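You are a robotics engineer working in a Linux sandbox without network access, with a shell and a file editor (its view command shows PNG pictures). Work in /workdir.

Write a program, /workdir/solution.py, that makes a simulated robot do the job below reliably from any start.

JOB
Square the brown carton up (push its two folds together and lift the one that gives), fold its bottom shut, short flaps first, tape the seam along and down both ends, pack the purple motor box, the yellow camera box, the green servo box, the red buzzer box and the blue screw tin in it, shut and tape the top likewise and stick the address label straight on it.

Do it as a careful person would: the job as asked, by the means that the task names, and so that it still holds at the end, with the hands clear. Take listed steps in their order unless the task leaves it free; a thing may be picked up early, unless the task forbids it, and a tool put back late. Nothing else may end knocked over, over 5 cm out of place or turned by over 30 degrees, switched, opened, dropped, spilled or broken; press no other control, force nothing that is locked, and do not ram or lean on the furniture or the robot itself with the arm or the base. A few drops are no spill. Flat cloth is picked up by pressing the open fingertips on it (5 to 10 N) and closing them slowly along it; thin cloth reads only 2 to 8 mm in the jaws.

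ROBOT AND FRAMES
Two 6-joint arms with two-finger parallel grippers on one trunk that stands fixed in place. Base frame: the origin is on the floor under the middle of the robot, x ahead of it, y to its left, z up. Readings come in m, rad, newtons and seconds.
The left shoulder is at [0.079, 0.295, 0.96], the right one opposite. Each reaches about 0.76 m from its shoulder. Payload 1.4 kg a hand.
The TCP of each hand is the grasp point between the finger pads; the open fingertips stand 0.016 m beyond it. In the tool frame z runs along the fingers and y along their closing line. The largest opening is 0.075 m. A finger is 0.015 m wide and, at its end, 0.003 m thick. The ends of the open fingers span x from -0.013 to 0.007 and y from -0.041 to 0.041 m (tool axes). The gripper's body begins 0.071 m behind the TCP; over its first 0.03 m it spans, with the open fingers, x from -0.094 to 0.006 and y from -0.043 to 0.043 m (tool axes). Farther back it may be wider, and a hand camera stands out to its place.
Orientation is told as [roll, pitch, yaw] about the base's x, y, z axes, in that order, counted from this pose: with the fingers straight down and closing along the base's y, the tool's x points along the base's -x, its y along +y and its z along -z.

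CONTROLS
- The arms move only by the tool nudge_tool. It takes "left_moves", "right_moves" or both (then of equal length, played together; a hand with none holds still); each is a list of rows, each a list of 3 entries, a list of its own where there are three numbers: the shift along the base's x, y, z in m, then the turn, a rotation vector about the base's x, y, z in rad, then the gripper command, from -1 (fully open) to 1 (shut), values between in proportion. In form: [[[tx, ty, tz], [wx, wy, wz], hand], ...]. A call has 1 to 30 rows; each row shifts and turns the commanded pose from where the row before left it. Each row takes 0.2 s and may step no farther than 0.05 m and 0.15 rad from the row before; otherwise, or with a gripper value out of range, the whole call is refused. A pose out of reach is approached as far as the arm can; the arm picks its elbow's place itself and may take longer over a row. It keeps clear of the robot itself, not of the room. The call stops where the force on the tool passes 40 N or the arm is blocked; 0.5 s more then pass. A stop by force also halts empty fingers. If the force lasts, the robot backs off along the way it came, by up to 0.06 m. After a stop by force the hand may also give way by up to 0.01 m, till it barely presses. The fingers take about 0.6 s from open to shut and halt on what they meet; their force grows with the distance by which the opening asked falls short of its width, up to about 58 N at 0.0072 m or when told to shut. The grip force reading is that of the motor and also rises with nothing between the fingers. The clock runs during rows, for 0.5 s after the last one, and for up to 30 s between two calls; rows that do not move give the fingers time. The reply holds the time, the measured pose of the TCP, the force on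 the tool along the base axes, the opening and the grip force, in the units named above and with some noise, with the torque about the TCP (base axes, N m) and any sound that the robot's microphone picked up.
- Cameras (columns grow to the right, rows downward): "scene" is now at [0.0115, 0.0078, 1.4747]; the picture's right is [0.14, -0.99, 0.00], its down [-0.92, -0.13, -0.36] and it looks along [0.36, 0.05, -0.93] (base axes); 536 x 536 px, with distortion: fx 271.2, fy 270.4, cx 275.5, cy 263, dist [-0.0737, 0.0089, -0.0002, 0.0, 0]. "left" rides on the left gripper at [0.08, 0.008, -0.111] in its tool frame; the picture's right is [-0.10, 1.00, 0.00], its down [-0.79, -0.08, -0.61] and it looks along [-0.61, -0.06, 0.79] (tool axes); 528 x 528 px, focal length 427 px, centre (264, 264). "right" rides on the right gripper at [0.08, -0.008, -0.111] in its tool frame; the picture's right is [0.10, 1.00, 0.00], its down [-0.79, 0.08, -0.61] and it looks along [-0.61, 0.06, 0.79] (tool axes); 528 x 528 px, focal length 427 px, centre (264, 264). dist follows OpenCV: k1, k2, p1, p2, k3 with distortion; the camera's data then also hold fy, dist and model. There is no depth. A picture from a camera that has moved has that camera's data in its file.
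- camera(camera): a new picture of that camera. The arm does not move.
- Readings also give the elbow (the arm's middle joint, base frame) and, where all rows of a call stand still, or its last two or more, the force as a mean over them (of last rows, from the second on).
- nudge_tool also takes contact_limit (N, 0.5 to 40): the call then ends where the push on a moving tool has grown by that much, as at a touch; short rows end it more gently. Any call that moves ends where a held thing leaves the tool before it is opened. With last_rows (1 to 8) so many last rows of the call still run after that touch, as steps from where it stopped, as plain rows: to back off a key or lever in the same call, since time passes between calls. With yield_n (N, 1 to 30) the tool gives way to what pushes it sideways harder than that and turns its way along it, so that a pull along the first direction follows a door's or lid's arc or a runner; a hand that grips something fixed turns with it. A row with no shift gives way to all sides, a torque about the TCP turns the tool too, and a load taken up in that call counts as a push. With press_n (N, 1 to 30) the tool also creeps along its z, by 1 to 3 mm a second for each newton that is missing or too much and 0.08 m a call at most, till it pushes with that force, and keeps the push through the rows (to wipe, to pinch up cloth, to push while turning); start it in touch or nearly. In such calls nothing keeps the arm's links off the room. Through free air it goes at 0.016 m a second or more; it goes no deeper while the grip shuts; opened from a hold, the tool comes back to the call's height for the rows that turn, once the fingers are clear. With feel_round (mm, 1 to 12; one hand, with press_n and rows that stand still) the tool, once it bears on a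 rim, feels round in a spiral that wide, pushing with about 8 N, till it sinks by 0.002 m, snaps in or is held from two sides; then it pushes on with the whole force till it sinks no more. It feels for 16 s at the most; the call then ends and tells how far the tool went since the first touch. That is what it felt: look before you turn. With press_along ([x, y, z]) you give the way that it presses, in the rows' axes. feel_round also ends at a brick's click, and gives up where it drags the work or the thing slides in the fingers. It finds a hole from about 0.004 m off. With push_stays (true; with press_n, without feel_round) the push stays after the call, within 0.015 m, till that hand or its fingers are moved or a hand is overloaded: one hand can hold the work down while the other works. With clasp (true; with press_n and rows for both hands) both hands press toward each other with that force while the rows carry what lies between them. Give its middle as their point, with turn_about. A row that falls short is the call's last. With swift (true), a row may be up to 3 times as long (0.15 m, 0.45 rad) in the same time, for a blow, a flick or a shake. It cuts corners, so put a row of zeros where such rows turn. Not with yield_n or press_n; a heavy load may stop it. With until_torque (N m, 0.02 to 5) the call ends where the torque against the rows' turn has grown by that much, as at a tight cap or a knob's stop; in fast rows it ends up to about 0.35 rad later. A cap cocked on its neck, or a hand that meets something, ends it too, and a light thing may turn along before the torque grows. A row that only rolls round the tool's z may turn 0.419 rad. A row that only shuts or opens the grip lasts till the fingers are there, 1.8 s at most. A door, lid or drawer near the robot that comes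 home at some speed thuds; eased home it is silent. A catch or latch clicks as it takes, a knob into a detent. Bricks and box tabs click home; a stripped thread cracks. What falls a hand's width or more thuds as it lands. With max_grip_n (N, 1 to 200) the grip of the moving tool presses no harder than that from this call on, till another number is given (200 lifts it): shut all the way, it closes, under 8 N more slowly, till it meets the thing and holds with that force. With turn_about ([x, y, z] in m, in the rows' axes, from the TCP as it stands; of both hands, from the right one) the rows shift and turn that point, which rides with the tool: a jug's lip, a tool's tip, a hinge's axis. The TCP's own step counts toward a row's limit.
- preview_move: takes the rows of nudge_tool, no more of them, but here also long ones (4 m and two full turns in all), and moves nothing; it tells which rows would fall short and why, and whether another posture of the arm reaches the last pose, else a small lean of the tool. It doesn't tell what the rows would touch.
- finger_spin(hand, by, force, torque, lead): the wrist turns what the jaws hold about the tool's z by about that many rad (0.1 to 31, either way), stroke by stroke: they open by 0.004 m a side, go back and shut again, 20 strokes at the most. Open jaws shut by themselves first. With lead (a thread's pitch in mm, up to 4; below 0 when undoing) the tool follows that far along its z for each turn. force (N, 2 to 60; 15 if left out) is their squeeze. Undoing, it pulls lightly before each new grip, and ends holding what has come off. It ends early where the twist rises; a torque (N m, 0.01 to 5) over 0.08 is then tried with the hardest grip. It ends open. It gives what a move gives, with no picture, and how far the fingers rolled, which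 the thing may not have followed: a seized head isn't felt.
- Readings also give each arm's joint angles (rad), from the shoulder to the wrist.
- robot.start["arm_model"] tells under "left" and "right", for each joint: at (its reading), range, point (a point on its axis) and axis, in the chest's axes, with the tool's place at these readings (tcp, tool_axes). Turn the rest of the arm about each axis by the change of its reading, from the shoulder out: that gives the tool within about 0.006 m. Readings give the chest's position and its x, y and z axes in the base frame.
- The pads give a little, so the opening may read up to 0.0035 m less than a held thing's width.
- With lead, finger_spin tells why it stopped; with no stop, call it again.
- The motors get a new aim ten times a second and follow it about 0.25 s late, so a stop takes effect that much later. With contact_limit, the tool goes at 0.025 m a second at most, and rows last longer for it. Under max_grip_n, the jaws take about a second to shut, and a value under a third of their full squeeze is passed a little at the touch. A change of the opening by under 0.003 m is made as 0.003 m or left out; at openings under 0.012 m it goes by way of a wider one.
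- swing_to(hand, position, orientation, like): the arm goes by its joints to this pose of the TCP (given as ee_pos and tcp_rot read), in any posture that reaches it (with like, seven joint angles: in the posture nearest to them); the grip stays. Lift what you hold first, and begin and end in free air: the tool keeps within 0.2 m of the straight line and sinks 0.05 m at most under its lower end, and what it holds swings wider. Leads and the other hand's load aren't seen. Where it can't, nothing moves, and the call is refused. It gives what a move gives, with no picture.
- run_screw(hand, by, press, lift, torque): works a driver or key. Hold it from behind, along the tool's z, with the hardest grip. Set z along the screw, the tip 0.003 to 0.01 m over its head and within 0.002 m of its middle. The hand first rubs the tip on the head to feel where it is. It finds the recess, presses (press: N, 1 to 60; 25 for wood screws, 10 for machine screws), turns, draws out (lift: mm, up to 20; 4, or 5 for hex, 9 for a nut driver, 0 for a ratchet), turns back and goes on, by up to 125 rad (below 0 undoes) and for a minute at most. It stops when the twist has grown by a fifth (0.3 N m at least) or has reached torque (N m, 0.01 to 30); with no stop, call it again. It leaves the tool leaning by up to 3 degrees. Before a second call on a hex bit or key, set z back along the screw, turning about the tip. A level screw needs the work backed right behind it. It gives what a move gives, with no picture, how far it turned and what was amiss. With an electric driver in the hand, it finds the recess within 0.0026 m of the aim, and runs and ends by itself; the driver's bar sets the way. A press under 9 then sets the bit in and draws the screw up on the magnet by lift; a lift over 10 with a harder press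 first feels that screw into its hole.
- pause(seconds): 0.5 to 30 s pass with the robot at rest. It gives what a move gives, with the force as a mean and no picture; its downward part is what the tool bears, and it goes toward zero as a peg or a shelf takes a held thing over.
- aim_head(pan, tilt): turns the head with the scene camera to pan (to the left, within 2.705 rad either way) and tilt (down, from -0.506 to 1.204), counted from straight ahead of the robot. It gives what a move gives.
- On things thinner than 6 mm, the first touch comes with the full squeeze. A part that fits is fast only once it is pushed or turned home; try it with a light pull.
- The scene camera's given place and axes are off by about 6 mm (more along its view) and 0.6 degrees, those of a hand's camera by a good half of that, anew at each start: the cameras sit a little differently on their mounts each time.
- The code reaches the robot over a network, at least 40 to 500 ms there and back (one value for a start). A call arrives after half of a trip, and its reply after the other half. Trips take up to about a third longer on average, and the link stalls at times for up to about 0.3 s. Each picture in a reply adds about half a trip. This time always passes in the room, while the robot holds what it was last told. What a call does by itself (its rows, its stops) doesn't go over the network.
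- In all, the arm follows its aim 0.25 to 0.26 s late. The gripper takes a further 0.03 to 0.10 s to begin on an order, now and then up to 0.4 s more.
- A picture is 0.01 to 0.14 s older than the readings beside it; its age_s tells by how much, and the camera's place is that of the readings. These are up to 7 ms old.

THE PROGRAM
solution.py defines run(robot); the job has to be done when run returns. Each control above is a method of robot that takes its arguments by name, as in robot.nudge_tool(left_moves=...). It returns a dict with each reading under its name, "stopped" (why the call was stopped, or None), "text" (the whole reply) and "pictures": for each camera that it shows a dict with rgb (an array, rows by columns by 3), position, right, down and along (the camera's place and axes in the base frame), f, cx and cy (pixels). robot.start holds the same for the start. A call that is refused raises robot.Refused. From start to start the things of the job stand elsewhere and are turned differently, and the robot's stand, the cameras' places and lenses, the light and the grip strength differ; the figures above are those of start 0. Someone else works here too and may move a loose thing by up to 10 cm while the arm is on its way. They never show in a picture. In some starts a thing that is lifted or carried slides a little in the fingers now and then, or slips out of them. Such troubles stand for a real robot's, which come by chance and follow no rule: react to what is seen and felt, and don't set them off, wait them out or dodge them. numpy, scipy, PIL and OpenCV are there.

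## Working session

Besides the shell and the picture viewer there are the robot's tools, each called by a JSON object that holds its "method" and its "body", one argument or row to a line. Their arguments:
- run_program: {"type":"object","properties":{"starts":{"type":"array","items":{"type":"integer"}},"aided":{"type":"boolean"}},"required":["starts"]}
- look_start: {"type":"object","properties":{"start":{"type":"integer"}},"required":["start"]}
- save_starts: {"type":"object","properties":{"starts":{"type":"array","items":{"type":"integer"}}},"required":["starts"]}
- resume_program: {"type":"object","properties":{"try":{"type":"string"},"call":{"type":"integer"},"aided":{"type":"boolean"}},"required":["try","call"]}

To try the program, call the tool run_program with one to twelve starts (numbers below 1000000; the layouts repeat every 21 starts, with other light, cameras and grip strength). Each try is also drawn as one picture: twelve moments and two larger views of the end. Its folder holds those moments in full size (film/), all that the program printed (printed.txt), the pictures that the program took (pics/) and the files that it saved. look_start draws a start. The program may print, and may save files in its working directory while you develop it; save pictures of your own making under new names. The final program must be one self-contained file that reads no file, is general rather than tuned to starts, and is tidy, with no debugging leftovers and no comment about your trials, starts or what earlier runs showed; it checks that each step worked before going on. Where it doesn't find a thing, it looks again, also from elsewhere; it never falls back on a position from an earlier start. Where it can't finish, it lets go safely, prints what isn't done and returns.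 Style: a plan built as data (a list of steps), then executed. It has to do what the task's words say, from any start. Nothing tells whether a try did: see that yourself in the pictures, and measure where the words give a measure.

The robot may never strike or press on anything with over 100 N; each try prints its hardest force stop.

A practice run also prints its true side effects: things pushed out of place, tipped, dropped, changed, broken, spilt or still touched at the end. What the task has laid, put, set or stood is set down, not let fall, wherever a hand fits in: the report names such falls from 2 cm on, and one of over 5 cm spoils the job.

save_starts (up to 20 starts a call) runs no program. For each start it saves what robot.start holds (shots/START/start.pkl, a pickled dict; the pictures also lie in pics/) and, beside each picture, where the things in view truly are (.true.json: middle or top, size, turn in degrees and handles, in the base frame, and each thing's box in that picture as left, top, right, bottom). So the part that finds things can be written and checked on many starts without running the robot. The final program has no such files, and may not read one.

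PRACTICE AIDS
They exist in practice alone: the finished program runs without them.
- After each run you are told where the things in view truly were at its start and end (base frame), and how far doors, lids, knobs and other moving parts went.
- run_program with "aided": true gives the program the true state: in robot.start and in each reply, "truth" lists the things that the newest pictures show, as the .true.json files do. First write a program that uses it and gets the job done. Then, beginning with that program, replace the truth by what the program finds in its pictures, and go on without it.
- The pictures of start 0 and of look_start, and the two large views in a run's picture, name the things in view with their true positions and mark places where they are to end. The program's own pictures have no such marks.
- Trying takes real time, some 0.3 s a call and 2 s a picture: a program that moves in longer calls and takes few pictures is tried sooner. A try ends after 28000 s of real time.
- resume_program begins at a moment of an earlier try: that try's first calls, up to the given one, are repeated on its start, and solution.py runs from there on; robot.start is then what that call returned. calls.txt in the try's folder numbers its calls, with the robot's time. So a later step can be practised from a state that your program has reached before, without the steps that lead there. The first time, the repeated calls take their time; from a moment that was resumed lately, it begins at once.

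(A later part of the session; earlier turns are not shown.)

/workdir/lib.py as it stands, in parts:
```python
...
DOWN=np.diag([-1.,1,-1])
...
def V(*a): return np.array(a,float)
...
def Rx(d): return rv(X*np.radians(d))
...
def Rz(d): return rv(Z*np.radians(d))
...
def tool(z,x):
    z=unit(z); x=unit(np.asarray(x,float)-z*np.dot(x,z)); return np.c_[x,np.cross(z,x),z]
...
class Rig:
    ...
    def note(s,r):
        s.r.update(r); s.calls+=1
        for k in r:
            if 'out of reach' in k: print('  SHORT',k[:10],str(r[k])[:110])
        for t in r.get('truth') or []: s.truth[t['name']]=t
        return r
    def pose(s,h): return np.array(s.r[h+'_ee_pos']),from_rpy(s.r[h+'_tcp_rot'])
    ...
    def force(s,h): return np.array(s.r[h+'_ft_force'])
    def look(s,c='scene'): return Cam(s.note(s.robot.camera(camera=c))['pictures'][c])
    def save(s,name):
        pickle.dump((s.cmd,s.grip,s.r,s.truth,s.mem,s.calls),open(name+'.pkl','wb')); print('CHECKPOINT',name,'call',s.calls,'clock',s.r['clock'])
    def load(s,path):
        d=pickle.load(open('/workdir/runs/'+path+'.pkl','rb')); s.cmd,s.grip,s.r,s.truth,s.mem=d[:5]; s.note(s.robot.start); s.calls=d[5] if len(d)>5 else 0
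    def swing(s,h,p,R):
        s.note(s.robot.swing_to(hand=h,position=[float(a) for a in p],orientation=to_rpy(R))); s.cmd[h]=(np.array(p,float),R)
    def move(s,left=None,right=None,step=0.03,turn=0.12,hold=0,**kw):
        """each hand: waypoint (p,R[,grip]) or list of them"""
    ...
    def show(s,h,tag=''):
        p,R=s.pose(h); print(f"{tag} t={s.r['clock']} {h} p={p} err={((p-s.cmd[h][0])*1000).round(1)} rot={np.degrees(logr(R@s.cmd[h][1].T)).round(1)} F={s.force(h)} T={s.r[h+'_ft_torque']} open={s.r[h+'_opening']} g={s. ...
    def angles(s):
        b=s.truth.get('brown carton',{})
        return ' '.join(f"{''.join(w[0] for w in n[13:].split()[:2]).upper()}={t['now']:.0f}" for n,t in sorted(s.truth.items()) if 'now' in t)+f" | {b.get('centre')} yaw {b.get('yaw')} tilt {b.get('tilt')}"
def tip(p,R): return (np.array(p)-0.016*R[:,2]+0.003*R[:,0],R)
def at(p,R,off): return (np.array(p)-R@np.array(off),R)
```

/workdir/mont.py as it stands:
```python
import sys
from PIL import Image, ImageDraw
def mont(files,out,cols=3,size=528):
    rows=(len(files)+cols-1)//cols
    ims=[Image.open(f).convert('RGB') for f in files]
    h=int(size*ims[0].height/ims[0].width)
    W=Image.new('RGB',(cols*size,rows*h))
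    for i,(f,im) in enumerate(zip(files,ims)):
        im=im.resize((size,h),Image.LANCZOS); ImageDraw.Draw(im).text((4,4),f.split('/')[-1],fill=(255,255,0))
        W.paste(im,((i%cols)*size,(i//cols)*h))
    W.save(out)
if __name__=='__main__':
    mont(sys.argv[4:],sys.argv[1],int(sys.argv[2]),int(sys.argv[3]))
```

{"method": "run_program", "body": {
  "starts": [4],
  "aided": true
}}

```text
start 4: the program ran to its end; ended at 21 s after 23 calls; force stops 0; side effects: pc carton left bottom is still touched; picture: runs/017_start4/film.png
truly, at the start (base frame, m): brown carton middle [0.453, 0.122, 0.742], turned -90.0 degrees; purple motor box middle [0.457, 0.342, 0.764], turned 11.0 degrees; brown carton inside top [0.414, 0.122, 0.818], turned -90.0 degrees; yellow camera box middle [0.638, -0.199, 0.758], turned -35.0 degrees; green servo box middle [0.503, -0.2, 0.757], turned -158.0 degrees; red buzzer box middle [0.374, 0.324, 0.753], turned 97.0 degrees; blue screw tin middle [0.631, -0.108, 0.756], turned -2.0 degrees; address label middle [0.608, 0.371, 0.815], turned -114.0 degrees; brown carton left bottom flap middle [0.373, 0.157, 0.748], turned to 0.0 degrees (shut 90.0, open 0.0); brown carton front bottom flap middle [0.37, 0.122, 0.742], turned to 0.0 degrees (shut 90.0, open 0.0); brown carton left wall middle [0.453, 0.157, 0.748], turned to 2.0 degrees (shut 90.0, open 0.0); brown carton left top flap middle [0.533, 0.158, 0.748], turned to 0.0 degrees (shut 90.0, open 0.0); red tape gun middle [0.534, -0.318, 0.769], turned 3.0 degrees; brown carton front top flap middle [0.537, 0.122, 0.742], turned to 0.0 degrees (shut 90.0, open 0.0); brown carton back bottom flap middle [0.37, -0.028, 0.751], turned to 0.0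 degrees (shut 90.0, open 0.0); brown carton back wall middle [0.454, -0.028, 0.751], turned to 178.0 degrees (shut 90.0, open 0.0)
truly, at the end (base frame, m): brown carton middle [0.454, 0.122, 0.742], turned -90.0 degrees; brown carton inside top [0.415, 0.122, 0.819], turned -90.0 degrees; yellow camera box middle [0.638, -0.199, 0.758], turned -35.0 degrees; green servo box middle [0.503, -0.2, 0.757], turned -158.0 degrees; blue screw tin middle [0.631, -0.108, 0.756], turned -2.0 degrees; address label middle [0.608, 0.371, 0.815], turned -114.0 degrees; brown carton front bottom flap middle [0.37, 0.122, 0.742], turned to -0.0 degrees (shut 90.0, open 0.0); brown carton left bottom flap middle [0.374, 0.157, 0.748], turned to 0.4 degrees (shut 90.0, open 0.0); brown carton right wall middle [0.455, -0.063, 0.744], turned to 2.0 degrees (shut 90.0, open 0.0); brown carton left wall middle [0.454, 0.157, 0.748], turned to 2.0 degrees (shut 90.0, open 0.0); brown carton right bottom flap middle [0.375, -0.063, 0.744], turned to -0.0 degrees (shut 90.0, open 0.0); brown carton back wall middle [0.455, -0.028, 0.751], turned to 178.0 degrees (shut 90.0, open 0.0); brown carton back bottom flap middle [0.371, -0.028, 0.751], turned to 0.0 degrees (shut 90.0, open 0.0); brown carton back top flap middle [0.538, -0.028, 0.751], turned to 0.0 degrees (shut 90.0, open 0.0); brown carton left top flap middle [0.534, 0.157, 0.748], turned to 0.0 degrees (shut 90.0, open 0.0); brown carton front top flap middle [0.538, 0.122, 0.742], turned to 0.0 degrees (shut 90.0, open 0.0)
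truly, parts that move: brown carton left bottom flap turns from 90 (shut) to 0 (open) degrees: 0 at the start, 0 to 0.4 on the way, 0.4 at the end; brown carton front bottom flap turns from 90 (shut) to 0 (open) degrees: 0 at the start, 0 to 0 on the way, -0 at the end; brown carton left wall turns from 90 (shut) to 0 (open) degrees: 2 at the start, 2 to 2 on the way, 2 at the end; brown carton left top flap turns from 90 (shut) to 0 (open) degrees: 0 at the start, 0 to 0 on the way, 0 at the end; brown carton front top flap turns from 90 (shut) to 0 (open) degrees: 0 at the start, 0 to 0 on the way, 0 at the end; brown carton back bottom flap turns from 90 (shut) to 0 (open) degrees: 0 at the start, 0 to 0 on the way, 0 at the end; brown carton back wall turns from 90 (shut) to 0 (open) degrees: 178 at the start, 178 to 178 on the way, 178 at the end; brown carton right wall turns from 90 (shut) to 0 (open) degrees: 2 at the start, 2 to 2 on the way, 2 at the end
  STOPPED stopped in row 2 (right hand): the force on the tool changed by as much as was asked; the comma
touch t=9.1 right p=[ 0.4259 -0.1564  0.7572] err=[0. 0. 0.] rot=[0. 0. 0.] F=[-2.6 -0.4 -0.9] T=[0.04, -0.01, 0.0] open=0.0 g=37.9
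  STOPPED stopped in row 2 (left hand): the force on the tool changed by as much as was asked; the comman
touch t=11.1 left p=[0.3673 0.1087 0.7984] err=[0. 0. 0.] rot=[0. 0. 0.] F=[ 1.4 -1.7 -2.9] T=[-0.02, -0.12, 0.03] open=0.075 g=0.0
[0.3524 0.1057 0.7575]
BB=0 BT=0 BW=178 FB=-0 FT=0 LB=0 LT=0 LW=2 RT=-0 RW=2 | [0.453, 0.122, 0.742] yaw -90.0 tilt 0
err [ 1.8219 -0.264   0.7717]
err [ 2.0219 -0.164   0.4717]
BB=0 BT=0 BW=178 FB=-0 FT=0 LB=0 LT=0 LW=2 RB=-0 RT=-0 RW=2 | [0.453, 0.122, 0.742] yaw -90.0 tilt 0
CHECKPOINT a call 12 clock 15.6
[0.3216 0.1067 0.7564] [-1.6  1.9  2.5] BB=0 BT=0 BW=178 FB=-0 FT=0 LB=0 LT=0 LW=2 RB=-0 RT=-0 RW=2 | [0.453, 0.122, 0.742] yaw -90.0 tilt 0
[0.3269 0.1079 0.7568] [-2.2  2.5  3.4] BB=0 BT=0 BW=178 FB=-0 FT=0 LB=0 LT=0 LW=2 RB=-0 RT=-0 RW=2 | [0.453, 0.122, 0.742] yaw -90.0 tilt 0
[0.3317 0.1074 0.7565] [-1.7  3.   3.1] BB=0 BT=0 BW=178 FB=-0 FT=0 LB=0 LT=0 LW=2 RB=-0 RT=-0 RW=2 | [0.453, 0.122, 0.742] yaw -90.0 tilt 0
[0.3371 0.108  0.7565] [-1.5  3.   3.6] BB=0 BT=0 BW=178 FB=-0 FT=0 LB=0 LT=0 LW=2 RB=-0 RT=-0 RW=2 | [0.454, 0.122, 0.742] yaw -90.0 tilt 0
[0.3431 0.1076 0.7569] [-3.6  1.3  3.6] BB=0 BT=0 BW=178 FB=-0 FT=0 LB=0 LT=0 LW=2 RB=-0 RT=-0 RW=2 | [0.454, 0.122, 0.742] yaw -90.0 tilt 0
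CHECKPOINT b call 23 clock 21.2
```

```bash
cd /workdir && cat > last.sh <<'EOF'
#!/bin/bash
# last.sh cols size glob... : montage of pictures of the newest run
d=$(ls -d runs/* | tail -1); c=$1; s=$2; shift 2; f=""
for g in "$@"; do f="$f $(ls $d/pics/$g.png | grep -v /000_)"; done
python3 mont.py v/a.png $c $s $f; echo $d
EOF
chmod +x last.sh; ./last.sh 3 500 '*left'
```

```text
runs/017_start4
```

View /workdir/v/a.png

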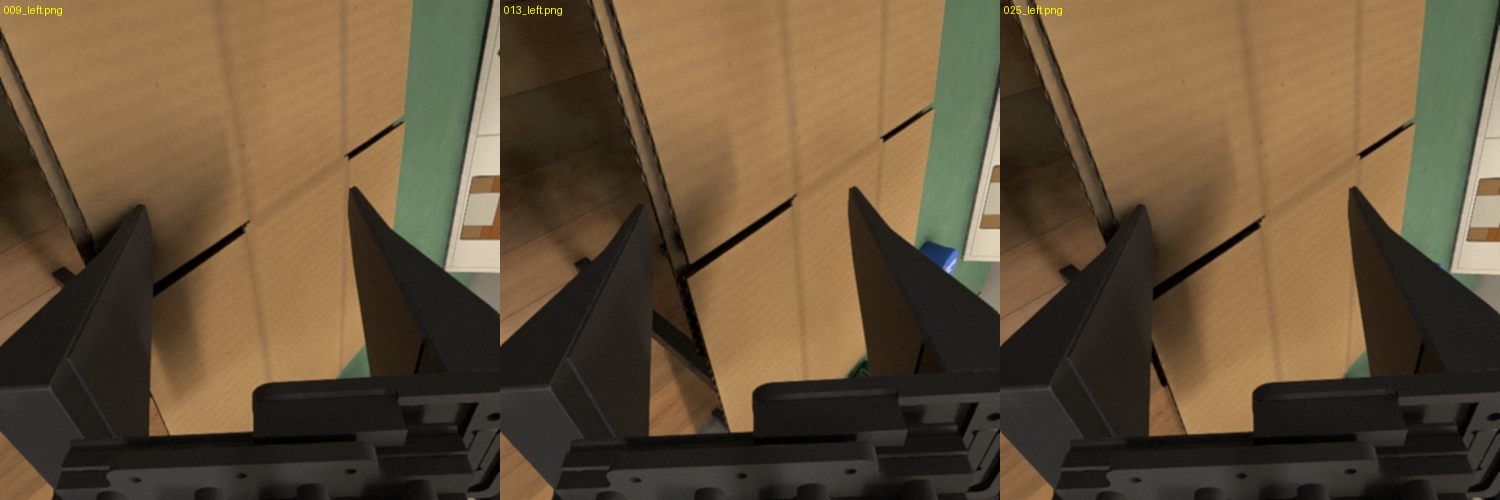

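```bash
cd /workdir && cat > solution.py <<'EOF'
import sys; sys.path.insert(0,'/workdir')
from lib import *
def run(robot):
    g=Rig(robot); g.load('017_start4/a')
    RL=g.cmd['left'][1]
    lo=np.sign(-RL[2,1])
    off=V(-0.003,lo*0.0405,0.016)
    def tipnow():
        p,R=g.pose('left'); return p+R@off
    want=tipnow()*1; want[2]=0.7575-0.0058
    for i in range(4):
        e=want-tipnow(); print('err',e*1000)
        if abs(e[2])<0.0005: break
        g.move(left=(g.cmd['left'][0]+e*Z,None),hold=2)
    for i in range(5):
        g.move(left=(g.cmd['left'][0]+X*0.005,None),hold=1)
        g.look(); print(tipnow(),g.force('left'),g.angles())
    g.look('left')
    g.save('b')
EOF
```

```text
(no output)
```

{"method": "resume_program", "body": {
  "try": "017_start4",
  "call": 12,
  "aided": true
}}

```text
start 4: the program ran to its end; ended at 24 s after 13 calls; force stops 0; side effects: pc carton left bottom is still touched; picture: runs/018_start4/film.png
truly, at the start (base frame, m): brown carton middle [0.453, 0.122, 0.742], turned -90.0 degrees; purple motor box middle [0.457, 0.342, 0.764], turned 11.0 degrees; brown carton inside top [0.414, 0.122, 0.818], turned -90.0 degrees; yellow camera box middle [0.638, -0.199, 0.758], turned -35.0 degrees; green servo box middle [0.503, -0.2, 0.757], turned -158.0 degrees; red buzzer box middle [0.374, 0.324, 0.753], turned 97.0 degrees; blue screw tin middle [0.631, -0.108, 0.756], turned -2.0 degrees; address label middle [0.608, 0.371, 0.815], turned -114.0 degrees; brown carton left bottom flap middle [0.373, 0.157, 0.748], turned to 0.0 degrees (shut 90.0, open 0.0); brown carton front bottom flap middle [0.37, 0.122, 0.742], turned to 0.0 degrees (shut 90.0, open 0.0); brown carton left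 wall middle [0.453, 0.157, 0.748], turned to 2.0 degrees (shut 90.0, open 0.0); brown carton left top flap middle [0.533, 0.158, 0.748], turned to 0.0 degrees (shut 90.0, open 0.0); red tape gun middle [0.534, -0.318, 0.769], turned 3.0 degrees; brown carton front top flap middle [0.537, 0.122, 0.742], turned to 0.0 degrees (shut 90.0, open 0.0); brown carton back bottom flap middle [0.37, -0.028, 0.751], turned to 0.0 degrees (shut 90.0, open 0.0); brown carton back wall middle [0.454, -0.028, 0.751], turned to 178.0 degrees (shut 90.0, open 0.0)
truly, at the end (base frame, m): brown carton middle [0.464, 0.121, 0.742], turned -93.0 degrees; brown carton inside top [0.424, 0.123, 0.819], turned -93.0 degrees; yellow camera box middle [0.638, -0.199, 0.758], turned -35.0 degrees; green servo box middle [0.503, -0.2, 0.757], turned -158.0 degrees; blue screw tin middle [0.631, -0.108, 0.756], turned -2.0 degrees; address label middle [0.608, 0.371, 0.815], turned -114.0 degrees; brown carton front bottom flap middle [0.38, 0.125, 0.742], turned to -0.0 degrees (shut 90.0, open 0.0); brown carton left bottom flap middle [0.385, 0.16, 0.748], turned to 0.1 degrees (shut 90.0, open 0.0); brown carton right wall middle [0.455, -0.064, 0.744], turned to 2.0 degrees (shut 90.0, open 0.0); brown carton right bottom flap middle [0.375, -0.06, 0.744], turned to -0.0 degrees (shut 90.0, open 0.0); brown carton left wall middle [0.465, 0.157, 0.748], turned to 2.0 degrees (shut 90.0, open 0.0); brown carton back wall middle [0.457, -0.028, 0.751], turned to 178.0 degrees (shut 90.0, open 0.0); brown carton back bottom flap middle [0.373, -0.024, 0.751], turned to 0.0 degrees (shut 90.0, open 0.0); brown carton back top flap middle [0.541, -0.032, 0.751], turned to 0.0 degrees (shut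 90.0, open 0.0); brown carton left top flap middle [0.545, 0.153, 0.748], turned to 0.0 degrees (shut 90.0, open 0.0); brown carton front top flap middle [0.547, 0.118, 0.742], turned to 0.0 degrees (shut 90.0, open 0.0)
truly, parts that move: brown carton left bottom flap turns from 90 (shut) to 0 (open) degrees: 0 at the start, 0 to 0.4 on the way, 0.1 at the end; brown carton front bottom flap turns from 90 (shut) to 0 (open) degrees: 0 at the start, 0 to 0 on the way, -0 at the end; brown carton left wall turns from 90 (shut) to 0 (open) degrees: 2 at the start, 2 to 2 on the way, 2 at the end; brown carton left top flap turns from 90 (shut) to 0 (open) degrees: 0 at the start, 0 to 0 on the way, 0 at the end; brown carton front top flap turns from 90 (shut) to 0 (open) degrees: 0 at the start, 0 to 0 on the way, 0 at the end; brown carton back bottom flap turns from 90 (shut) to 0 (open) degrees: 0 at the start, 0 to 0 on the way, 0 at the end; brown carton back wall turns from 90 (shut) to 0 (open) degrees: 178 at the start, 178 to 178 on the way, 178 at the end; brown carton right wall turns from 90 (shut) to 0 (open) degrees: 2 at the start, 2 to 2 on the way, 2 at the end
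err [ 0.      0.     -4.5008]
err [ 0.4     0.     -0.9008]
err [-0.4055 -0.6684  0.2992]
[0.3216 0.107  0.7512] [-2.1  1.7  2.2] BB=0 BT=0 BW=178 FB=-0 FT=0 LB=0 LT=0 LW=2 RB=-0 RT=-0 RW=2 | [0.453, 0.122, 0.742] yaw -90.0 tilt 0
[0.3271 0.1075 0.7517] [-2.7  1.5  3.2] BB=0 BT=0 BW=178 FB=-0 FT=0 LB=0 LT=0 LW=2 RB=-0 RT=-0 RW=2 | [0.453, 0.122, 0.742] yaw -90.0 tilt 0
[0.3321 0.107  0.7509] [-2.4  2.4  3.1] BB=0 BT=0 BW=178 FB=-0 FT=0 LB=0 LT=0 LW=2 RB=-0 RT=-0 RW=2 | [0.455, 0.122, 0.742] yaw -90.0 tilt 0
[0.3365 0.1077 0.7513] [-2.2  1.5  2.4] BB=0 BT=0 BW=178 FB=-0 FT=0 LB=0 LT=0 LW=2 RB=-0 RT=-0 RW=2 | [0.459, 0.122, 0.742] yaw -91.0 tilt 0
[0.3413 0.1085 0.7509] [-2.4  1.9  2.5] BB=0 BT=0 BW=178 FB=-0 FT=0 LB=0 LT=0 LW=2 RB=-0 RT=-0 RW=2 | [0.464, 0.121, 0.742] yaw -93.0 tilt 0
CHECKPOINT b call 25 clock 23.6
```

```bash
cd /workdir && ./last.sh 1 528 '*left'
```

```text
runs/018_start4
```

View /workdir/v/a.png

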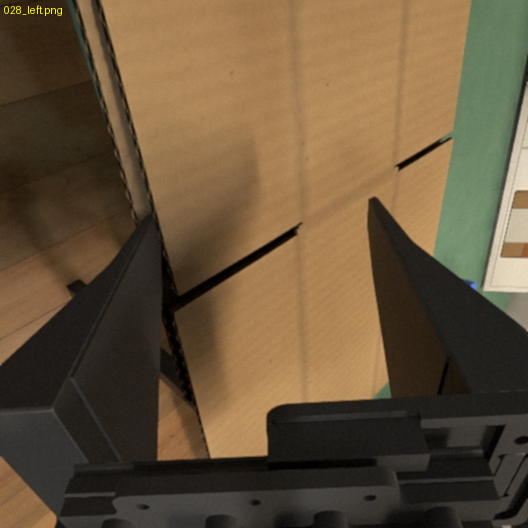

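```bash
cd /workdir && cat > solution.py <<'EOF'
import sys; sys.path.insert(0,'/workdir')
from lib import *
def run(robot):
    g=Rig(robot); g.load('018_start4/b')
    RL=g.cmd['left'][1]
    lo=np.sign(-RL[2,1])
    off=V(-0.003,lo*0.0405,0.016)
    def tipnow():
        p,R=g.pose('left'); return p+R@off
    for i in range(3):
        g.move(left=(g.cmd['left'][0]-Z*0.003,None),hold=1)
        g.look(); print(tipnow(),g.force('left'),g.angles())
    g.look('left')
    RR=Rx(45)@DOWN
    p0=V(0.415,-0.150,0.7425)
    g.move(right=tip(p0+Z*0.01,RR)); g.move(right=tip(p0,RR),hold=2); g.show('right')
    g.move(right=tip(p0+Y*0.022,RR),hold=2); g.show('right'); g.look('right')
    c=V(0.415,0.012,0.7425)
    for a in (5,10,15,20,30):
        a=np.radians(a)
        g.move(right=tip(c+0.138*V(0,-np.cos(a),np.sin(a)),RR),hold=1)
        g.look(); print(tipnow(),g.force('left'),g.force('right'),g.angles())
    g.look('left');g.look('right')
    g.save('b')
EOF
```

```text
(no output)
```

{"method": "resume_program", "body": {
  "try": "018_start4",
  "call": 25,
  "aided": true
}}

```text
start 4: the program ran to its end; ended at 37 s after 23 calls; force stops 0; side effects: pc carton right is still touched; pc carton back is still touched; pc carton front bottom is still touched; picture: runs/019_start4/film.png
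truly, at the start (base frame, m): brown carton middle [0.453, 0.122, 0.742], turned -90.0 degrees; purple motor box middle [0.457, 0.342, 0.764], turned 11.0 degrees; brown carton inside top [0.414, 0.122, 0.818], turned -90.0 degrees; yellow camera box middle [0.638, -0.199, 0.758], turned -35.0 degrees; green servo box middle [0.503, -0.2, 0.757], turned -158.0 degrees; red buzzer box middle [0.374, 0.324, 0.753], turned 97.0 degrees; blue screw tin middle [0.631, -0.108, 0.756], turned -2.0 degrees; address label middle [0.608, 0.371, 0.815], turned -114.0 degrees; brown carton left bottom flap middle [0.373, 0.157, 0.748], turned to 0.0 degrees (shut 90.0, open 0.0); brown carton front bottom flap middle [0.37, 0.122, 0.742], turned to 0.0 degrees (shut 90.0, open 0.0); brown carton left wall middle [0.453, 0.157, 0.748], turned to 2.0 degrees (shut 90.0, open 0.0); brown carton left top flap middle [0.533, 0.158, 0.748], turned to 0.0 degrees (shut 90.0, open 0.0); red tape gun middle [0.534, -0.318, 0.769], turned 3.0 degrees; brown carton front top flap middle [0.537, 0.122, 0.742], turned to 0.0 degrees (shut 90.0, open 0.0); brown carton back bottom flap middle [0.37, -0.028, 0.751], turned to 0.0 degrees (shut 90.0, open 0.0); brown carton back wall middle [0.454, -0.028, 0.751], turned to 178.0 degrees (shut 90.0, open 0.0)
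truly, at the end (base frame, m): brown carton middle [0.47, 0.129, 0.742], turned -91.0 degrees; purple motor box middle [0.457, 0.342, 0.764], turned 11.0 degrees; brown carton inside top [0.431, 0.13, 0.819], turned -91.0 degrees; yellow camera box middle [0.638, -0.199, 0.758], turned -35.0 degrees; green servo box middle [0.504, -0.181, 0.757], turned -158.0 degrees; blue screw tin middle [0.631, -0.108, 0.756], turned -2.0 degrees; address label middle [0.608, 0.371, 0.815], turned -114.0 degrees; brown carton front bottom flap middle [0.386, 0.131, 0.742], turned to -0.0 degrees (shut 90.0, open 0.0); brown carton left bottom flap middle [0.391, 0.172, 0.774], turned to 0.1 degrees (shut 90.0, open 0.0); brown carton right bottom flap middle [0.387, -0.049, 0.77], turned to -0.0 degrees (shut 90.0, open 0.0); brown carton left wall middle [0.471, 0.171, 0.774], turned to 22.3 degrees (shut 90.0, open 0.0); brown carton back bottom flap middle [0.384, -0.008, 0.803], turned to 0.0 degrees (shut 90.0, open 0.0); brown carton back wall middle [0.468, -0.009, 0.803], turned to 157.7 degrees (shut 90.0, open 0.0); brown carton back top flap middle [0.551, -0.011, 0.803], turned to 0.0 degrees (shut 90.0, open 0.0); brown carton left top flap middle [0.551, 0.169, 0.774], turned to 0.0 degrees (shut 90.0, open 0.0); red tape gun middle [0.534, -0.318, 0.769], turned 3.0 degrees
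truly, parts that move: brown carton left bottom flap turns from 90 (shut) to 0 (open) degrees: 0 at the start, 0 to 0.4 on the way, 0.1 at the end; brown carton front bottom flap turns from 90 (shut) to 0 (open) degrees: 0 at the start, -0.1 to 0 on the way, -0 at the end; brown carton left wall turns from 90 (shut) to 0 (open) degrees: 2 at the start, 2 to 22.3 on the way, 22.3 at the end; brown carton left top flap turns from 90 (shut) to 0 (open) degrees: 0 at the start, 0 to 0 on the way, 0 at the end; brown carton front top flap turns from 90 (shut) to 0 (open) degrees: 0 at the start, 0 to 0 on the way, 0 at the end; brown carton back bottom flap turns from 90 (shut) to 0 (open) degrees: 0 at the start, 0 to 0 on the way, 0 at the end; brown carton back wall turns from 90 (shut) to 0 (open) degrees: 178 at the start, 157.7 to 178 on the way, 157.7 at the end; brown carton right wall turns from 90 (shut) to 0 (open) degrees: 2 at the start, 2 to 2 on the way, 2 at the end
[0.343  0.108  0.7488] [-2.5  2.1  5.1] BB=0 BT=0 BW=178 FB=-0 FT=0 LB=0 LT=0 LW=2 RB=-0 RT=-0 RW=2 | [0.464, 0.121, 0.742] yaw -93.0 tilt 0
[0.345  0.1083 0.7481] [-4.4  1.3  9.1] BB=0 BT=0 BW=178 FB=-0 FT=0 LB=0 LT=0 LW=2 RB=-0 RT=-0 RW=2 | [0.466, 0.12, 0.742] yaw -93.0 tilt 0
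[0.3474 0.1078 0.7477] [-4.5  1.7 10. ] BB=0 BT=0 BW=178 FB=-0 FT=0 LB=0 LT=0 LW=2 RB=-0 RT=-0 RW=2 | [0.469, 0.119, 0.742] yaw -94.0 tilt 0
 t=29.7 right p=[ 0.4116 -0.1605  0.7592] err=[-0.4  0.8  5.4] rot=[ 0.8  0.3 -0.5] F=[-4.1 -1.1  9.2] T=[-0.35, -0.37, -0.27] open=0.0 g=38.8
 t=30.9 right p=[ 0.4144 -0.1403  0.7583] err=[ 2.4 -1.   4.5] rot=[ 1.2 -1.1  0.4] F=[-3.  -6.5  9.9] T=[-0.4, -0.56, -0.2] open=0.0 g=37.9
[0.3484 0.1093 0.7478] [-3.1  1.2  7.5] [ 4.5 -2.7 -3.5] BB=0 BT=0 BW=178 FB=-0 FT=0 LB=0 LT=0 LW=2 RB=-0 RT=-0 RW=2 | [0.47, 0.126, 0.742] yaw -92.0 tilt 0
[0.3484 0.1092 0.7478] [-1.7  1.4  6.5] [ 5.2 -2.3 -3.6] BB=0 BT=0 BW=174 FB=-0 FT=0 LB=0 LT=0 LW=6 RB=-0 RT=-0 RW=2 | [0.47, 0.127, 0.742] yaw -92.0 tilt 0
[0.3485 0.1092 0.7478] [-1.9  2.2  7.6] [ 1.4 -1.6 -4.5] BB=0 BT=0 BW=170 FB=-0 FT=0 LB=0 LT=0 LW=10 RB=-0 RT=-0 RW=2 | [0.47, 0.127, 0.742] yaw -92.0 tilt 0
[0.3485 0.1092 0.7478] [-1.6  1.7  7. ] [ 1.4 -3.8 -4.5] BB=0 BT=0 BW=166 FB=-0 FT=0 LB=0 LT=0 LW=14 RB=-0 RT=-0 RW=2 | [0.47, 0.127, 0.742] yaw -91.0 tilt 0
[0.3482 0.1098 0.748 ] [-1.1  2.8  6.2] [ 1.7 -4.2 -2.8] BB=0 BT=0 BW=158 FB=-0 FT=0 LB=0 LT=0 LW=22 RB=-0 RT=-0 RW=2 | [0.47, 0.129, 0.742] yaw -91.0 tilt 0
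CHECKPOINT b call 48 clock 36.3
```

```bash
cd /workdir && ./last.sh 4 400 '*left' '*right'
```

```text
runs/019_start4
```

View /workdir/v/a.png

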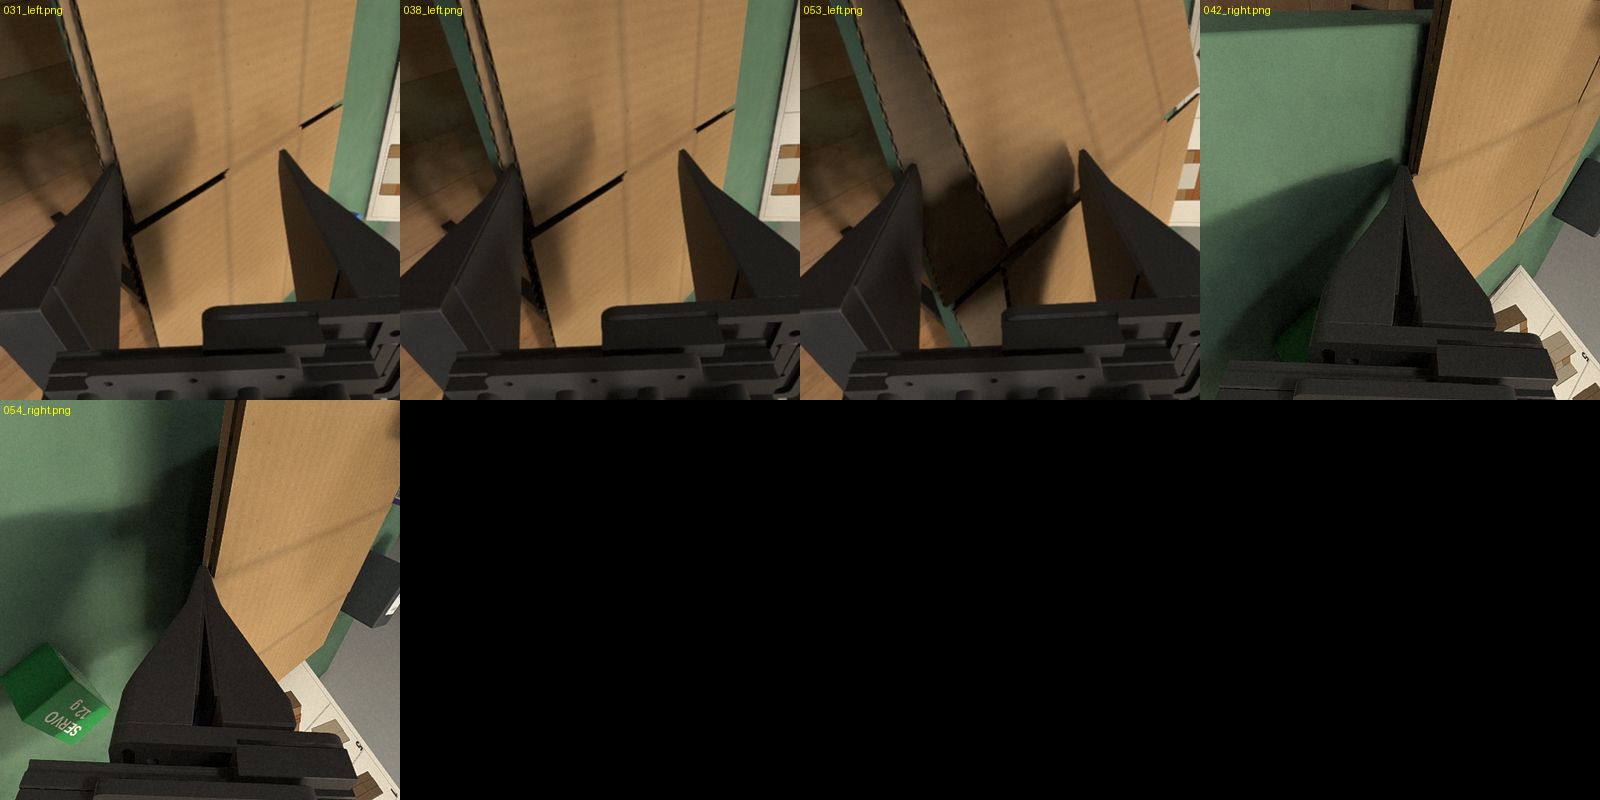

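```bash
cd /workdir
cat > solution.py <<'EOF'
import sys; sys.path.insert(0,'/workdir')
from lib import *
def run(robot):
    g=Rig(robot); g.load('019_start4/b')
    RR=Rx(45)@DOWN
    c=V(0.415,0.012,0.7425)
    def ang():
        g.look(); b=g.truth['brown carton']; return [g.truth['brown carton '+n]['now'] for n in('left wall','left bottom flap','front bottom flap')],b['centre'],b['yaw'],b['tilt'],g.r['clock']
    g.move(right=(g.cmd['right'][0]+V(0,-0.02,0.0),None),step=0.005,hold=1)
    print(ang())
    g.move(right=(g.cmd['right'][0]+V(0,-0.02,0.02),None),step=0.01,hold=1)
    print(ang())
    g.note(robot.pause(seconds=10)); print(ang())
    g.move(left=(g.cmd['left'][0]+V(-0.01,0,0.01),None),step=0.01,hold=1); print(ang())
    g.save('b')
EOF
```

```text
(no output)
```

{"method": "resume_program", "body": {
  "try": "019_start4",
  "call": 48,
  "aided": true
}}

```text
start 4: the program ran to its end; ended at 52 s after 8 calls; force stops 0; side effects: none; picture: runs/020_start4/film.png
truly, at the start (base frame, m): brown carton middle [0.453, 0.122, 0.742], turned -90.0 degrees; purple motor box middle [0.457, 0.342, 0.764], turned 11.0 degrees; brown carton inside top [0.414, 0.122, 0.818], turned -90.0 degrees; yellow camera box middle [0.638, -0.199, 0.758], turned -35.0 degrees; green servo box middle [0.503, -0.2, 0.757], turned -158.0 degrees; red buzzer box middle [0.374, 0.324, 0.753], turned 97.0 degrees; blue screw tin middle [0.631, -0.108, 0.756], turned -2.0 degrees; address label middle [0.608, 0.371, 0.815], turned -114.0 degrees; brown carton left bottom flap middle [0.373, 0.157, 0.748], turned to 0.0 degrees (shut 90.0, open 0.0); brown carton front bottom flap middle [0.37, 0.122, 0.742], turned to 0.0 degrees (shut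 90.0, open 0.0); brown carton left wall middle [0.453, 0.157, 0.748], turned to 2.0 degrees (shut 90.0, open 0.0); brown carton left top flap middle [0.533, 0.158, 0.748], turned to 0.0 degrees (shut 90.0, open 0.0); red tape gun middle [0.534, -0.318, 0.769], turned 3.0 degrees; brown carton front top flap middle [0.537, 0.122, 0.742], turned to 0.0 degrees (shut 90.0, open 0.0); brown carton back bottom flap middle [0.37, -0.028, 0.751], turned to 0.0 degrees (shut 90.0, open 0.0); brown carton back wall middle [0.454, -0.028, 0.751], turned to 178.0 degrees (shut 90.0, open 0.0)
truly, at the end (base frame, m): brown carton middle [0.469, 0.13, 0.742], turned -91.0 degrees; purple motor box middle [0.457, 0.342, 0.764], turned 11.0 degrees; brown carton inside top [0.429, 0.13, 0.819], turned -91.0 degrees; yellow camera box middle [0.638, -0.199, 0.758], turned -35.0 degrees; green servo box middle [0.504, -0.181, 0.757], turned -158.0 degrees; red buzzer box middle [0.374, 0.324, 0.753], turned 97.0 degrees; blue screw tin middle [0.631, -0.108, 0.756], turned -2.0 degrees; address label middle [0.608, 0.371, 0.815], turned -114.0 degrees; brown carton front bottom flap middle [0.385, 0.13, 0.742], turned to -0.0 degrees (shut 90.0, open 0.0); brown carton left bottom flap middle [0.389, 0.166, 0.749], turned to 0.1 degrees (shut 90.0, open 0.0); brown carton left wall middle [0.469, 0.165, 0.749], turned to 2.4 degrees (shut 90.0, open 0.0); brown carton back bottom flap middle [0.383, -0.019, 0.752], turned to 0.0 degrees (shut 90.0, open 0.0); brown carton right bottom flap middle [0.387, -0.055, 0.745], turned to -0.0 degrees (shut 90.0, open 0.0); brown carton right wall middle [0.467, -0.056, 0.745], turned to 2.4 degrees (shut 90.0, open 0.0); brown carton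 back wall middle [0.467, -0.02, 0.752], turned to 177.6 degrees (shut 90.0, open 0.0); brown carton right top flap middle [0.547, -0.056, 0.745], turned to -0.0 degrees (shut 90.0, open 0.0)
truly, parts that move: brown carton left bottom flap turns from 90 (shut) to 0 (open) degrees: 0 at the start, 0 to 0.1 on the way, 0.1 at the end; brown carton front bottom flap turns from 90 (shut) to 0 (open) degrees: 0 at the start, -0.1 to 0 on the way, -0 at the end; brown carton left wall turns from 90 (shut) to 0 (open) degrees: 2 at the start, 2 to 22.3 on the way, 2.4 at the end; brown carton left top flap turns from 90 (shut) to 0 (open) degrees: 0 at the start, 0 to 0 on the way, 0 at the end; brown carton front top flap turns from 90 (shut) to 0 (open) degrees: 0 at the start, 0 to 0 on the way, 0 at the end; brown carton back bottom flap turns from 90 (shut) to 0 (open) degrees: 0 at the start, 0 to 0 on the way, 0 at the end; brown carton back wall turns from 90 (shut) to 0 (open) degrees: 178 at the start, 157.7 to 178 on the way, 177.6 at the end; brown carton right wall turns from 90 (shut) to 0 (open) degrees: 2 at the start, 2 to 22.3 on the way, 2.4 at the end
([2.1, 0.1, -0.0], [0.47, 0.13, 0.742], -91.0, 0, 38.5)
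([2.1, 0.1, -0.0], [0.47, 0.13, 0.742], -91.0, 0, 40.0)
([2.1, 0.1, -0.0], [0.47, 0.13, 0.742], -91.0, 0, 50.6)
([2.4, 0.1, -0.0], [0.469, 0.13, 0.742], -91.0, 0, 52.0)
CHECKPOINT b call 56 clock 52.0
```

```bash
cd /workdir && cat >> lib.py <<'EOF'
def brief(g,names=('left wall','left bottom flap','right bottom flap','front bottom flap','back bottom flap')):
    g.look(); b=g.truth['brown carton']; T={t['name']:t for t in g.r['truth']}
    return ' '.join(f"{''.join(w[0] for w in n.split()[:2]).upper()}={T['brown carton '+n]['now']:.0f}" if 'brown carton '+n in T else '?' for n in names)+f" {b['centre']} y{b['yaw']:.0f} t{b['tilt']}"
EOF
cat > solution.py <<'EOF'
import sys; sys.path.insert(0,'/workdir')
from lib import *
def run(robot):
    g=Rig(robot); g.load('019_start4/b')
    RR=Rx(45)@DOWN
    c=V(0.415,0.016,0.7425)
    for a in (40,50,60,70,80,90,100,110,120):
        a=np.radians(a)
        g.move(right=tip(c+0.138*V(0,-np.cos(a),np.sin(a)),RR),hold=1,step=0.015)
        print(g.force('left'),g.force('right'),brief(g))
    g.look('left');g.look('right')
    g.save('b')
    for a in (110,100,90,80,70,60,50):
        a=np.radians(a)
        g.move(right=tip(c+0.138*V(0,-np.cos(a),np.sin(a)),RR),hold=1,step=0.015)
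        print(g.force('left'),g.force('right'),brief(g))
EOF
```

```text
(no output)
```

{"method": "resume_program", "body": {
  "try": "019_start4",
  "call": 48,
  "aided": true
}}

```text
start 4: the program ran to its end; ended at 59 s after 34 calls; force stops 1, the hardest at 40 N; side effects: pc carton back bottom is still touched; picture: runs/021_start4/film.png
truly, at the start (base frame, m): brown carton middle [0.453, 0.122, 0.742], turned -90.0 degrees; purple motor box middle [0.457, 0.342, 0.764], turned 11.0 degrees; brown carton inside top [0.414, 0.122, 0.818], turned -90.0 degrees; yellow camera box middle [0.638, -0.199, 0.758], turned -35.0 degrees; green servo box middle [0.503, -0.2, 0.757], turned -158.0 degrees; red buzzer box middle [0.374, 0.324, 0.753], turned 97.0 degrees; blue screw tin middle [0.631, -0.108, 0.756], turned -2.0 degrees; address label middle [0.608, 0.371, 0.815], turned -114.0 degrees; brown carton left bottom flap middle [0.373, 0.157, 0.748], turned to 0.0 degrees (shut 90.0, open 0.0); brown carton front bottom flap middle [0.37, 0.122, 0.742], turned to 0.0 degrees (shut 90.0, open 0.0); brown carton left wall middle [0.453, 0.157, 0.748], turned to 2.0 degrees (shut 90.0, open 0.0); brown carton left top flap middle [0.533, 0.158, 0.748], turned to 0.0 degrees (shut 90.0, open 0.0); red tape gun middle [0.534, -0.318, 0.769], turned 3.0 degrees; brown carton front top flap middle [0.537, 0.122, 0.742], turned to 0.0 degrees (shut 90.0, open 0.0); brown carton back bottom flap middle [0.37, -0.028, 0.751], turned to 0.0 degrees (shut 90.0, open 0.0); brown carton back wall middle [0.454, -0.028, 0.751], turned to 178.0 degrees (shut 90.0, open 0.0)
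truly, at the end (base frame, m): brown carton middle [0.448, 0.216, 0.742], turned -92.0 degrees; purple motor box middle [0.458, 0.351, 0.764], turned 0.0 degrees; brown carton inside top [0.408, 0.217, 0.819], turned -92.0 degrees; yellow camera box middle [0.638, -0.199, 0.758], turned -35.0 degrees; green servo box middle [0.504, -0.181, 0.757], turned -158.0 degrees; blue screw tin middle [0.631, -0.108, 0.756], turned -2.0 degrees; address label middle [0.608, 0.371, 0.815], turned -114.0 degrees; brown carton front bottom flap middle [0.364, 0.219, 0.742], turned to 0.9 degrees (shut 90.0, open 0.0); brown carton left bottom flap middle [0.369, 0.254, 0.753], turned to -1.0 degrees (shut 90.0, open 0.0); brown carton back bottom flap middle [0.359, 0.07, 0.759], turned to 0.5 degrees (shut 90.0, open 0.0); brown carton left wall middle [0.449, 0.252, 0.753], turned to 5.3 degrees (shut 90.0, open 0.0); brown carton back wall middle [0.443, 0.067, 0.759], turned to 174.7 degrees (shut 90.0, open 0.0); brown carton right bottom flap middle [0.362, 0.034, 0.748], turned to -0.3 degrees (shut 90.0, open 0.0); brown carton right wall middle [0.442, 0.031, 0.749], turned to 5.3 degrees (shut 90.0, open 0.0); brown carton right top flap middle [0.522, 0.029, 0.749], turned to 0.0 degrees (shut 90.0, open 0.0); brown carton front top flap middle [0.532, 0.213, 0.742], turned to 1.1 degrees (shut 90.0, open 0.0)
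truly, parts that move: brown carton left bottom flap turns from 90 (shut) to 0 (open) degrees: 0 at the start, -1.4 to 1.1 on the way, -1 at the end; brown carton front bottom flap turns from 90 (shut) to 0 (open) degrees: 0 at the start, -0.1 to 3 on the way, 0.9 at the end; brown carton left wall turns from 90 (shut) to 0 (open) degrees: 2 at the start, 2 to 23.5 on the way, 5.3 at the end; brown carton left top flap turns from 90 (shut) to 0 (open) degrees: 0 at the start, -0.7 to 0 on the way, -0.7 at the end; brown carton front top flap turns from 90 (shut) to 0 (open) degrees: 0 at the start, 0 to 1.1 on the way, 1.1 at the end; brown carton back bottom flap turns from 90 (shut) to 0 (open) degrees: 0 at the start, 0 to 1.9 on the way, 0.5 at the end; brown carton back wall turns from 90 (shut) to 0 (open) degrees: 178 at the start, 156.5 to 178 on the way, 174.7 at the end; brown carton right bottom flap turns from 90 (shut) to 0 (open) degrees: -0 at the start, -0.6 to -0 on the way, -0.3 at the end
[-1.7  3.   8.2] [ 4.1 -4.6 -6.3] LW=23 LB=1 RB=-0 FB=0 BB=0 [0.472, 0.138, 0.748] y-91 t2
[-3.   4.4 10.5] [ 3.  -9.3 -6.3] LW=22 LB=1 RB=-0 FB=0 BB=0 [0.474, 0.145, 0.754] y-90 t4
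[-2.8  4.8  8.6] [ 2.9 -9.4 -5.7] LW=23 LB=-1 RB=-0 FB=2 BB=0 [0.474, 0.157, 0.753] y-90 t6
[-1.4  8.1 11. ] [  3.9 -16.3  -5.2] LW=24 LB=-1 RB=-0 FB=3 BB=2 [0.474, 0.167, 0.755] y-89 t6
[ 0.1 12.8 11.3] [ -3.8 -22.7  -1.3] LW=23 LB=-1 RB=-0 FB=3 BB=2 [0.472, 0.178, 0.757] y-89 t7
[-0.1 16.8  9.4] [ -4.6 -25.6  -1.4] LW=22 LB=-1 RB=-0 FB=2 BB=2 [0.466, 0.193, 0.757] y-88 t7
[-1.5 19.6  7.7] [ -5.1 -30.7  -0.3] LW=21 LB=-1 RB=-1 FB=-0 BB=2 [0.459, 0.207, 0.757] y-87 t6
[-2.4 21.5  5.3] [ -7.6 -36.4   0.5] LW=21 LB=-1 RB=-1 FB=1 BB=2 [0.455, 0.211, 0.751] y-89 t4
  STOPPED stopped in row 3 (right hand): the force on the tool passed its limit at 40 N (the readings are
[ 0.8 -0.3 -1.2] [ 5.3  1.8 -1.4] LW=5 LB=-1 RB=-0 FB=1 BB=0 [0.448, 0.217, 0.742] y-92 t0
CHECKPOINT b call 68 clock 48.6
[-0.1 -0.8 -0.7] [ 2.1  0.5 -1.9] LW=5 LB=-1 RB=-0 FB=1 BB=0 [0.448, 0.216, 0.742] y-92 t0
[ 0.8 -1.3 -1.9] [ 7.1  3.8 -2.1] LW=5 LB=-1 RB=-0 FB=1 BB=0 [0.448, 0.216, 0.742] y-92 t0
[ 0.2  0.  -1.2] [ 5.7  1.7 -1.3] LW=5 LB=-1 RB=-0 FB=1 BB=0 [0.448, 0.216, 0.742] y-92 t0
[ 0.4 -0.4 -1.8] [ 6.4  2.7 -1.5] LW=5 LB=-1 RB=-0 FB=1 BB=0 [0.448, 0.216, 0.742] y-92 t0
[ 0.2 -0.4 -1.1] [ 5.5  1.  -2.5] LW=5 LB=-1 RB=-0 FB=1 BB=0 [0.448, 0.216, 0.742] y-92 t0
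[-0.8  0.  -0.6] [ 5.   0.7 -1.2] LW=5 LB=-1 RB=-0 FB=1 BB=0 [0.448, 0.216, 0.742] y-92 t0
[-0.1 -0.6 -0.9] [-0.5  0.4  1.2] LW=5 LB=-1 RB=-0 FB=1 BB=0 [0.448, 0.216, 0.742] y-92 t0
```

```bash
cd /workdir && cat > solution.py <<'EOF'
import sys; sys.path.insert(0,'/workdir')
from lib import *
def run(robot):
    g=Rig(robot)
    g.note(robot.aim_head(pan=0,tilt=1.0))
    p=np.radians(35)
    RL=tool(V(np.sin(p),0,-np.cos(p)),Y)
    off=V(-0.003,0,0.016)
    RR=Rx(30)@DOWN
    R=V(0.415,-0.138-0.012,0.74)
    def tipnow():
        p,R=g.pose('left'); return p+R@off
    g.move(right=tip(R+Z*0.15,RR)+(1,),left=(None,None,1))
    g.swing('left',*at(V(0.35,0.105,0.85),RL,off))
    g.move(left=at(V(0.352,0.105,0.78),RL,off),right=tip(R+Z*0.025,RR),hold=2)
    g.move(right=(g.cmd['right'][0]-Z*0.05,None),contact_limit=3)
    g.move(left=(g.cmd['left'][0]-Z*0.05,None),contact_limit=3)
    t0=tipnow(); print(t0)
    g.move(left=[(g.cmd['left'][0]+Z*0.012,None),(g.cmd['left'][0]+V(-0.033,0,0.012),None)],step=0.01)
    want=t0+V(-0.033,0,-0.0055)
    g.move(left=at(want,RL,off),hold=2,step=0.01)
    for i in range(3):
        e=want-tipnow()
        if abs(e[2])<0.0007: break
        g.move(left=(g.cmd['left'][0]+e*Z,None),hold=2)
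    g.move(left=(g.cmd['left'][0]+X*0.02,None),hold=1,step=0.005)
    print(tipnow(),brief(g)); g.look('left')
    for i in range(4):
        g.move(left=(g.cmd['left'][0]+V(0.001,0,-0.003),None),hold=1)
        print(tipnow(),g.force('left'),brief(g))
    g.look('left')
    g.save('a')
    b=g.truth['brown carton']; c=np.array(b['centre'])+Rz(b['yaw'])@V(0.11,-0.035,0); c[2]=0.7445; print(c)
    def arc(a):
        a=np.radians(a); g.move(right=tip(c+0.140*V(0,-np.cos(a),np.sin(a)),Rx(min(45,30+np.degrees(a)))@DOWN),hold=1,step=0.015)
        print(g.force('left'),g.force('right'),brief(g))
    for a in (0,10,20,35,50,65,80,95,110,125):
        arc(a)
        if a==20 and g.truth['brown carton left wall']['now']<5: return
    g.look('left');g.look('right')
    g.save('b')
    for a in (110,95,80,65,50): arc(a)
EOF
```

```text
(no output)
```

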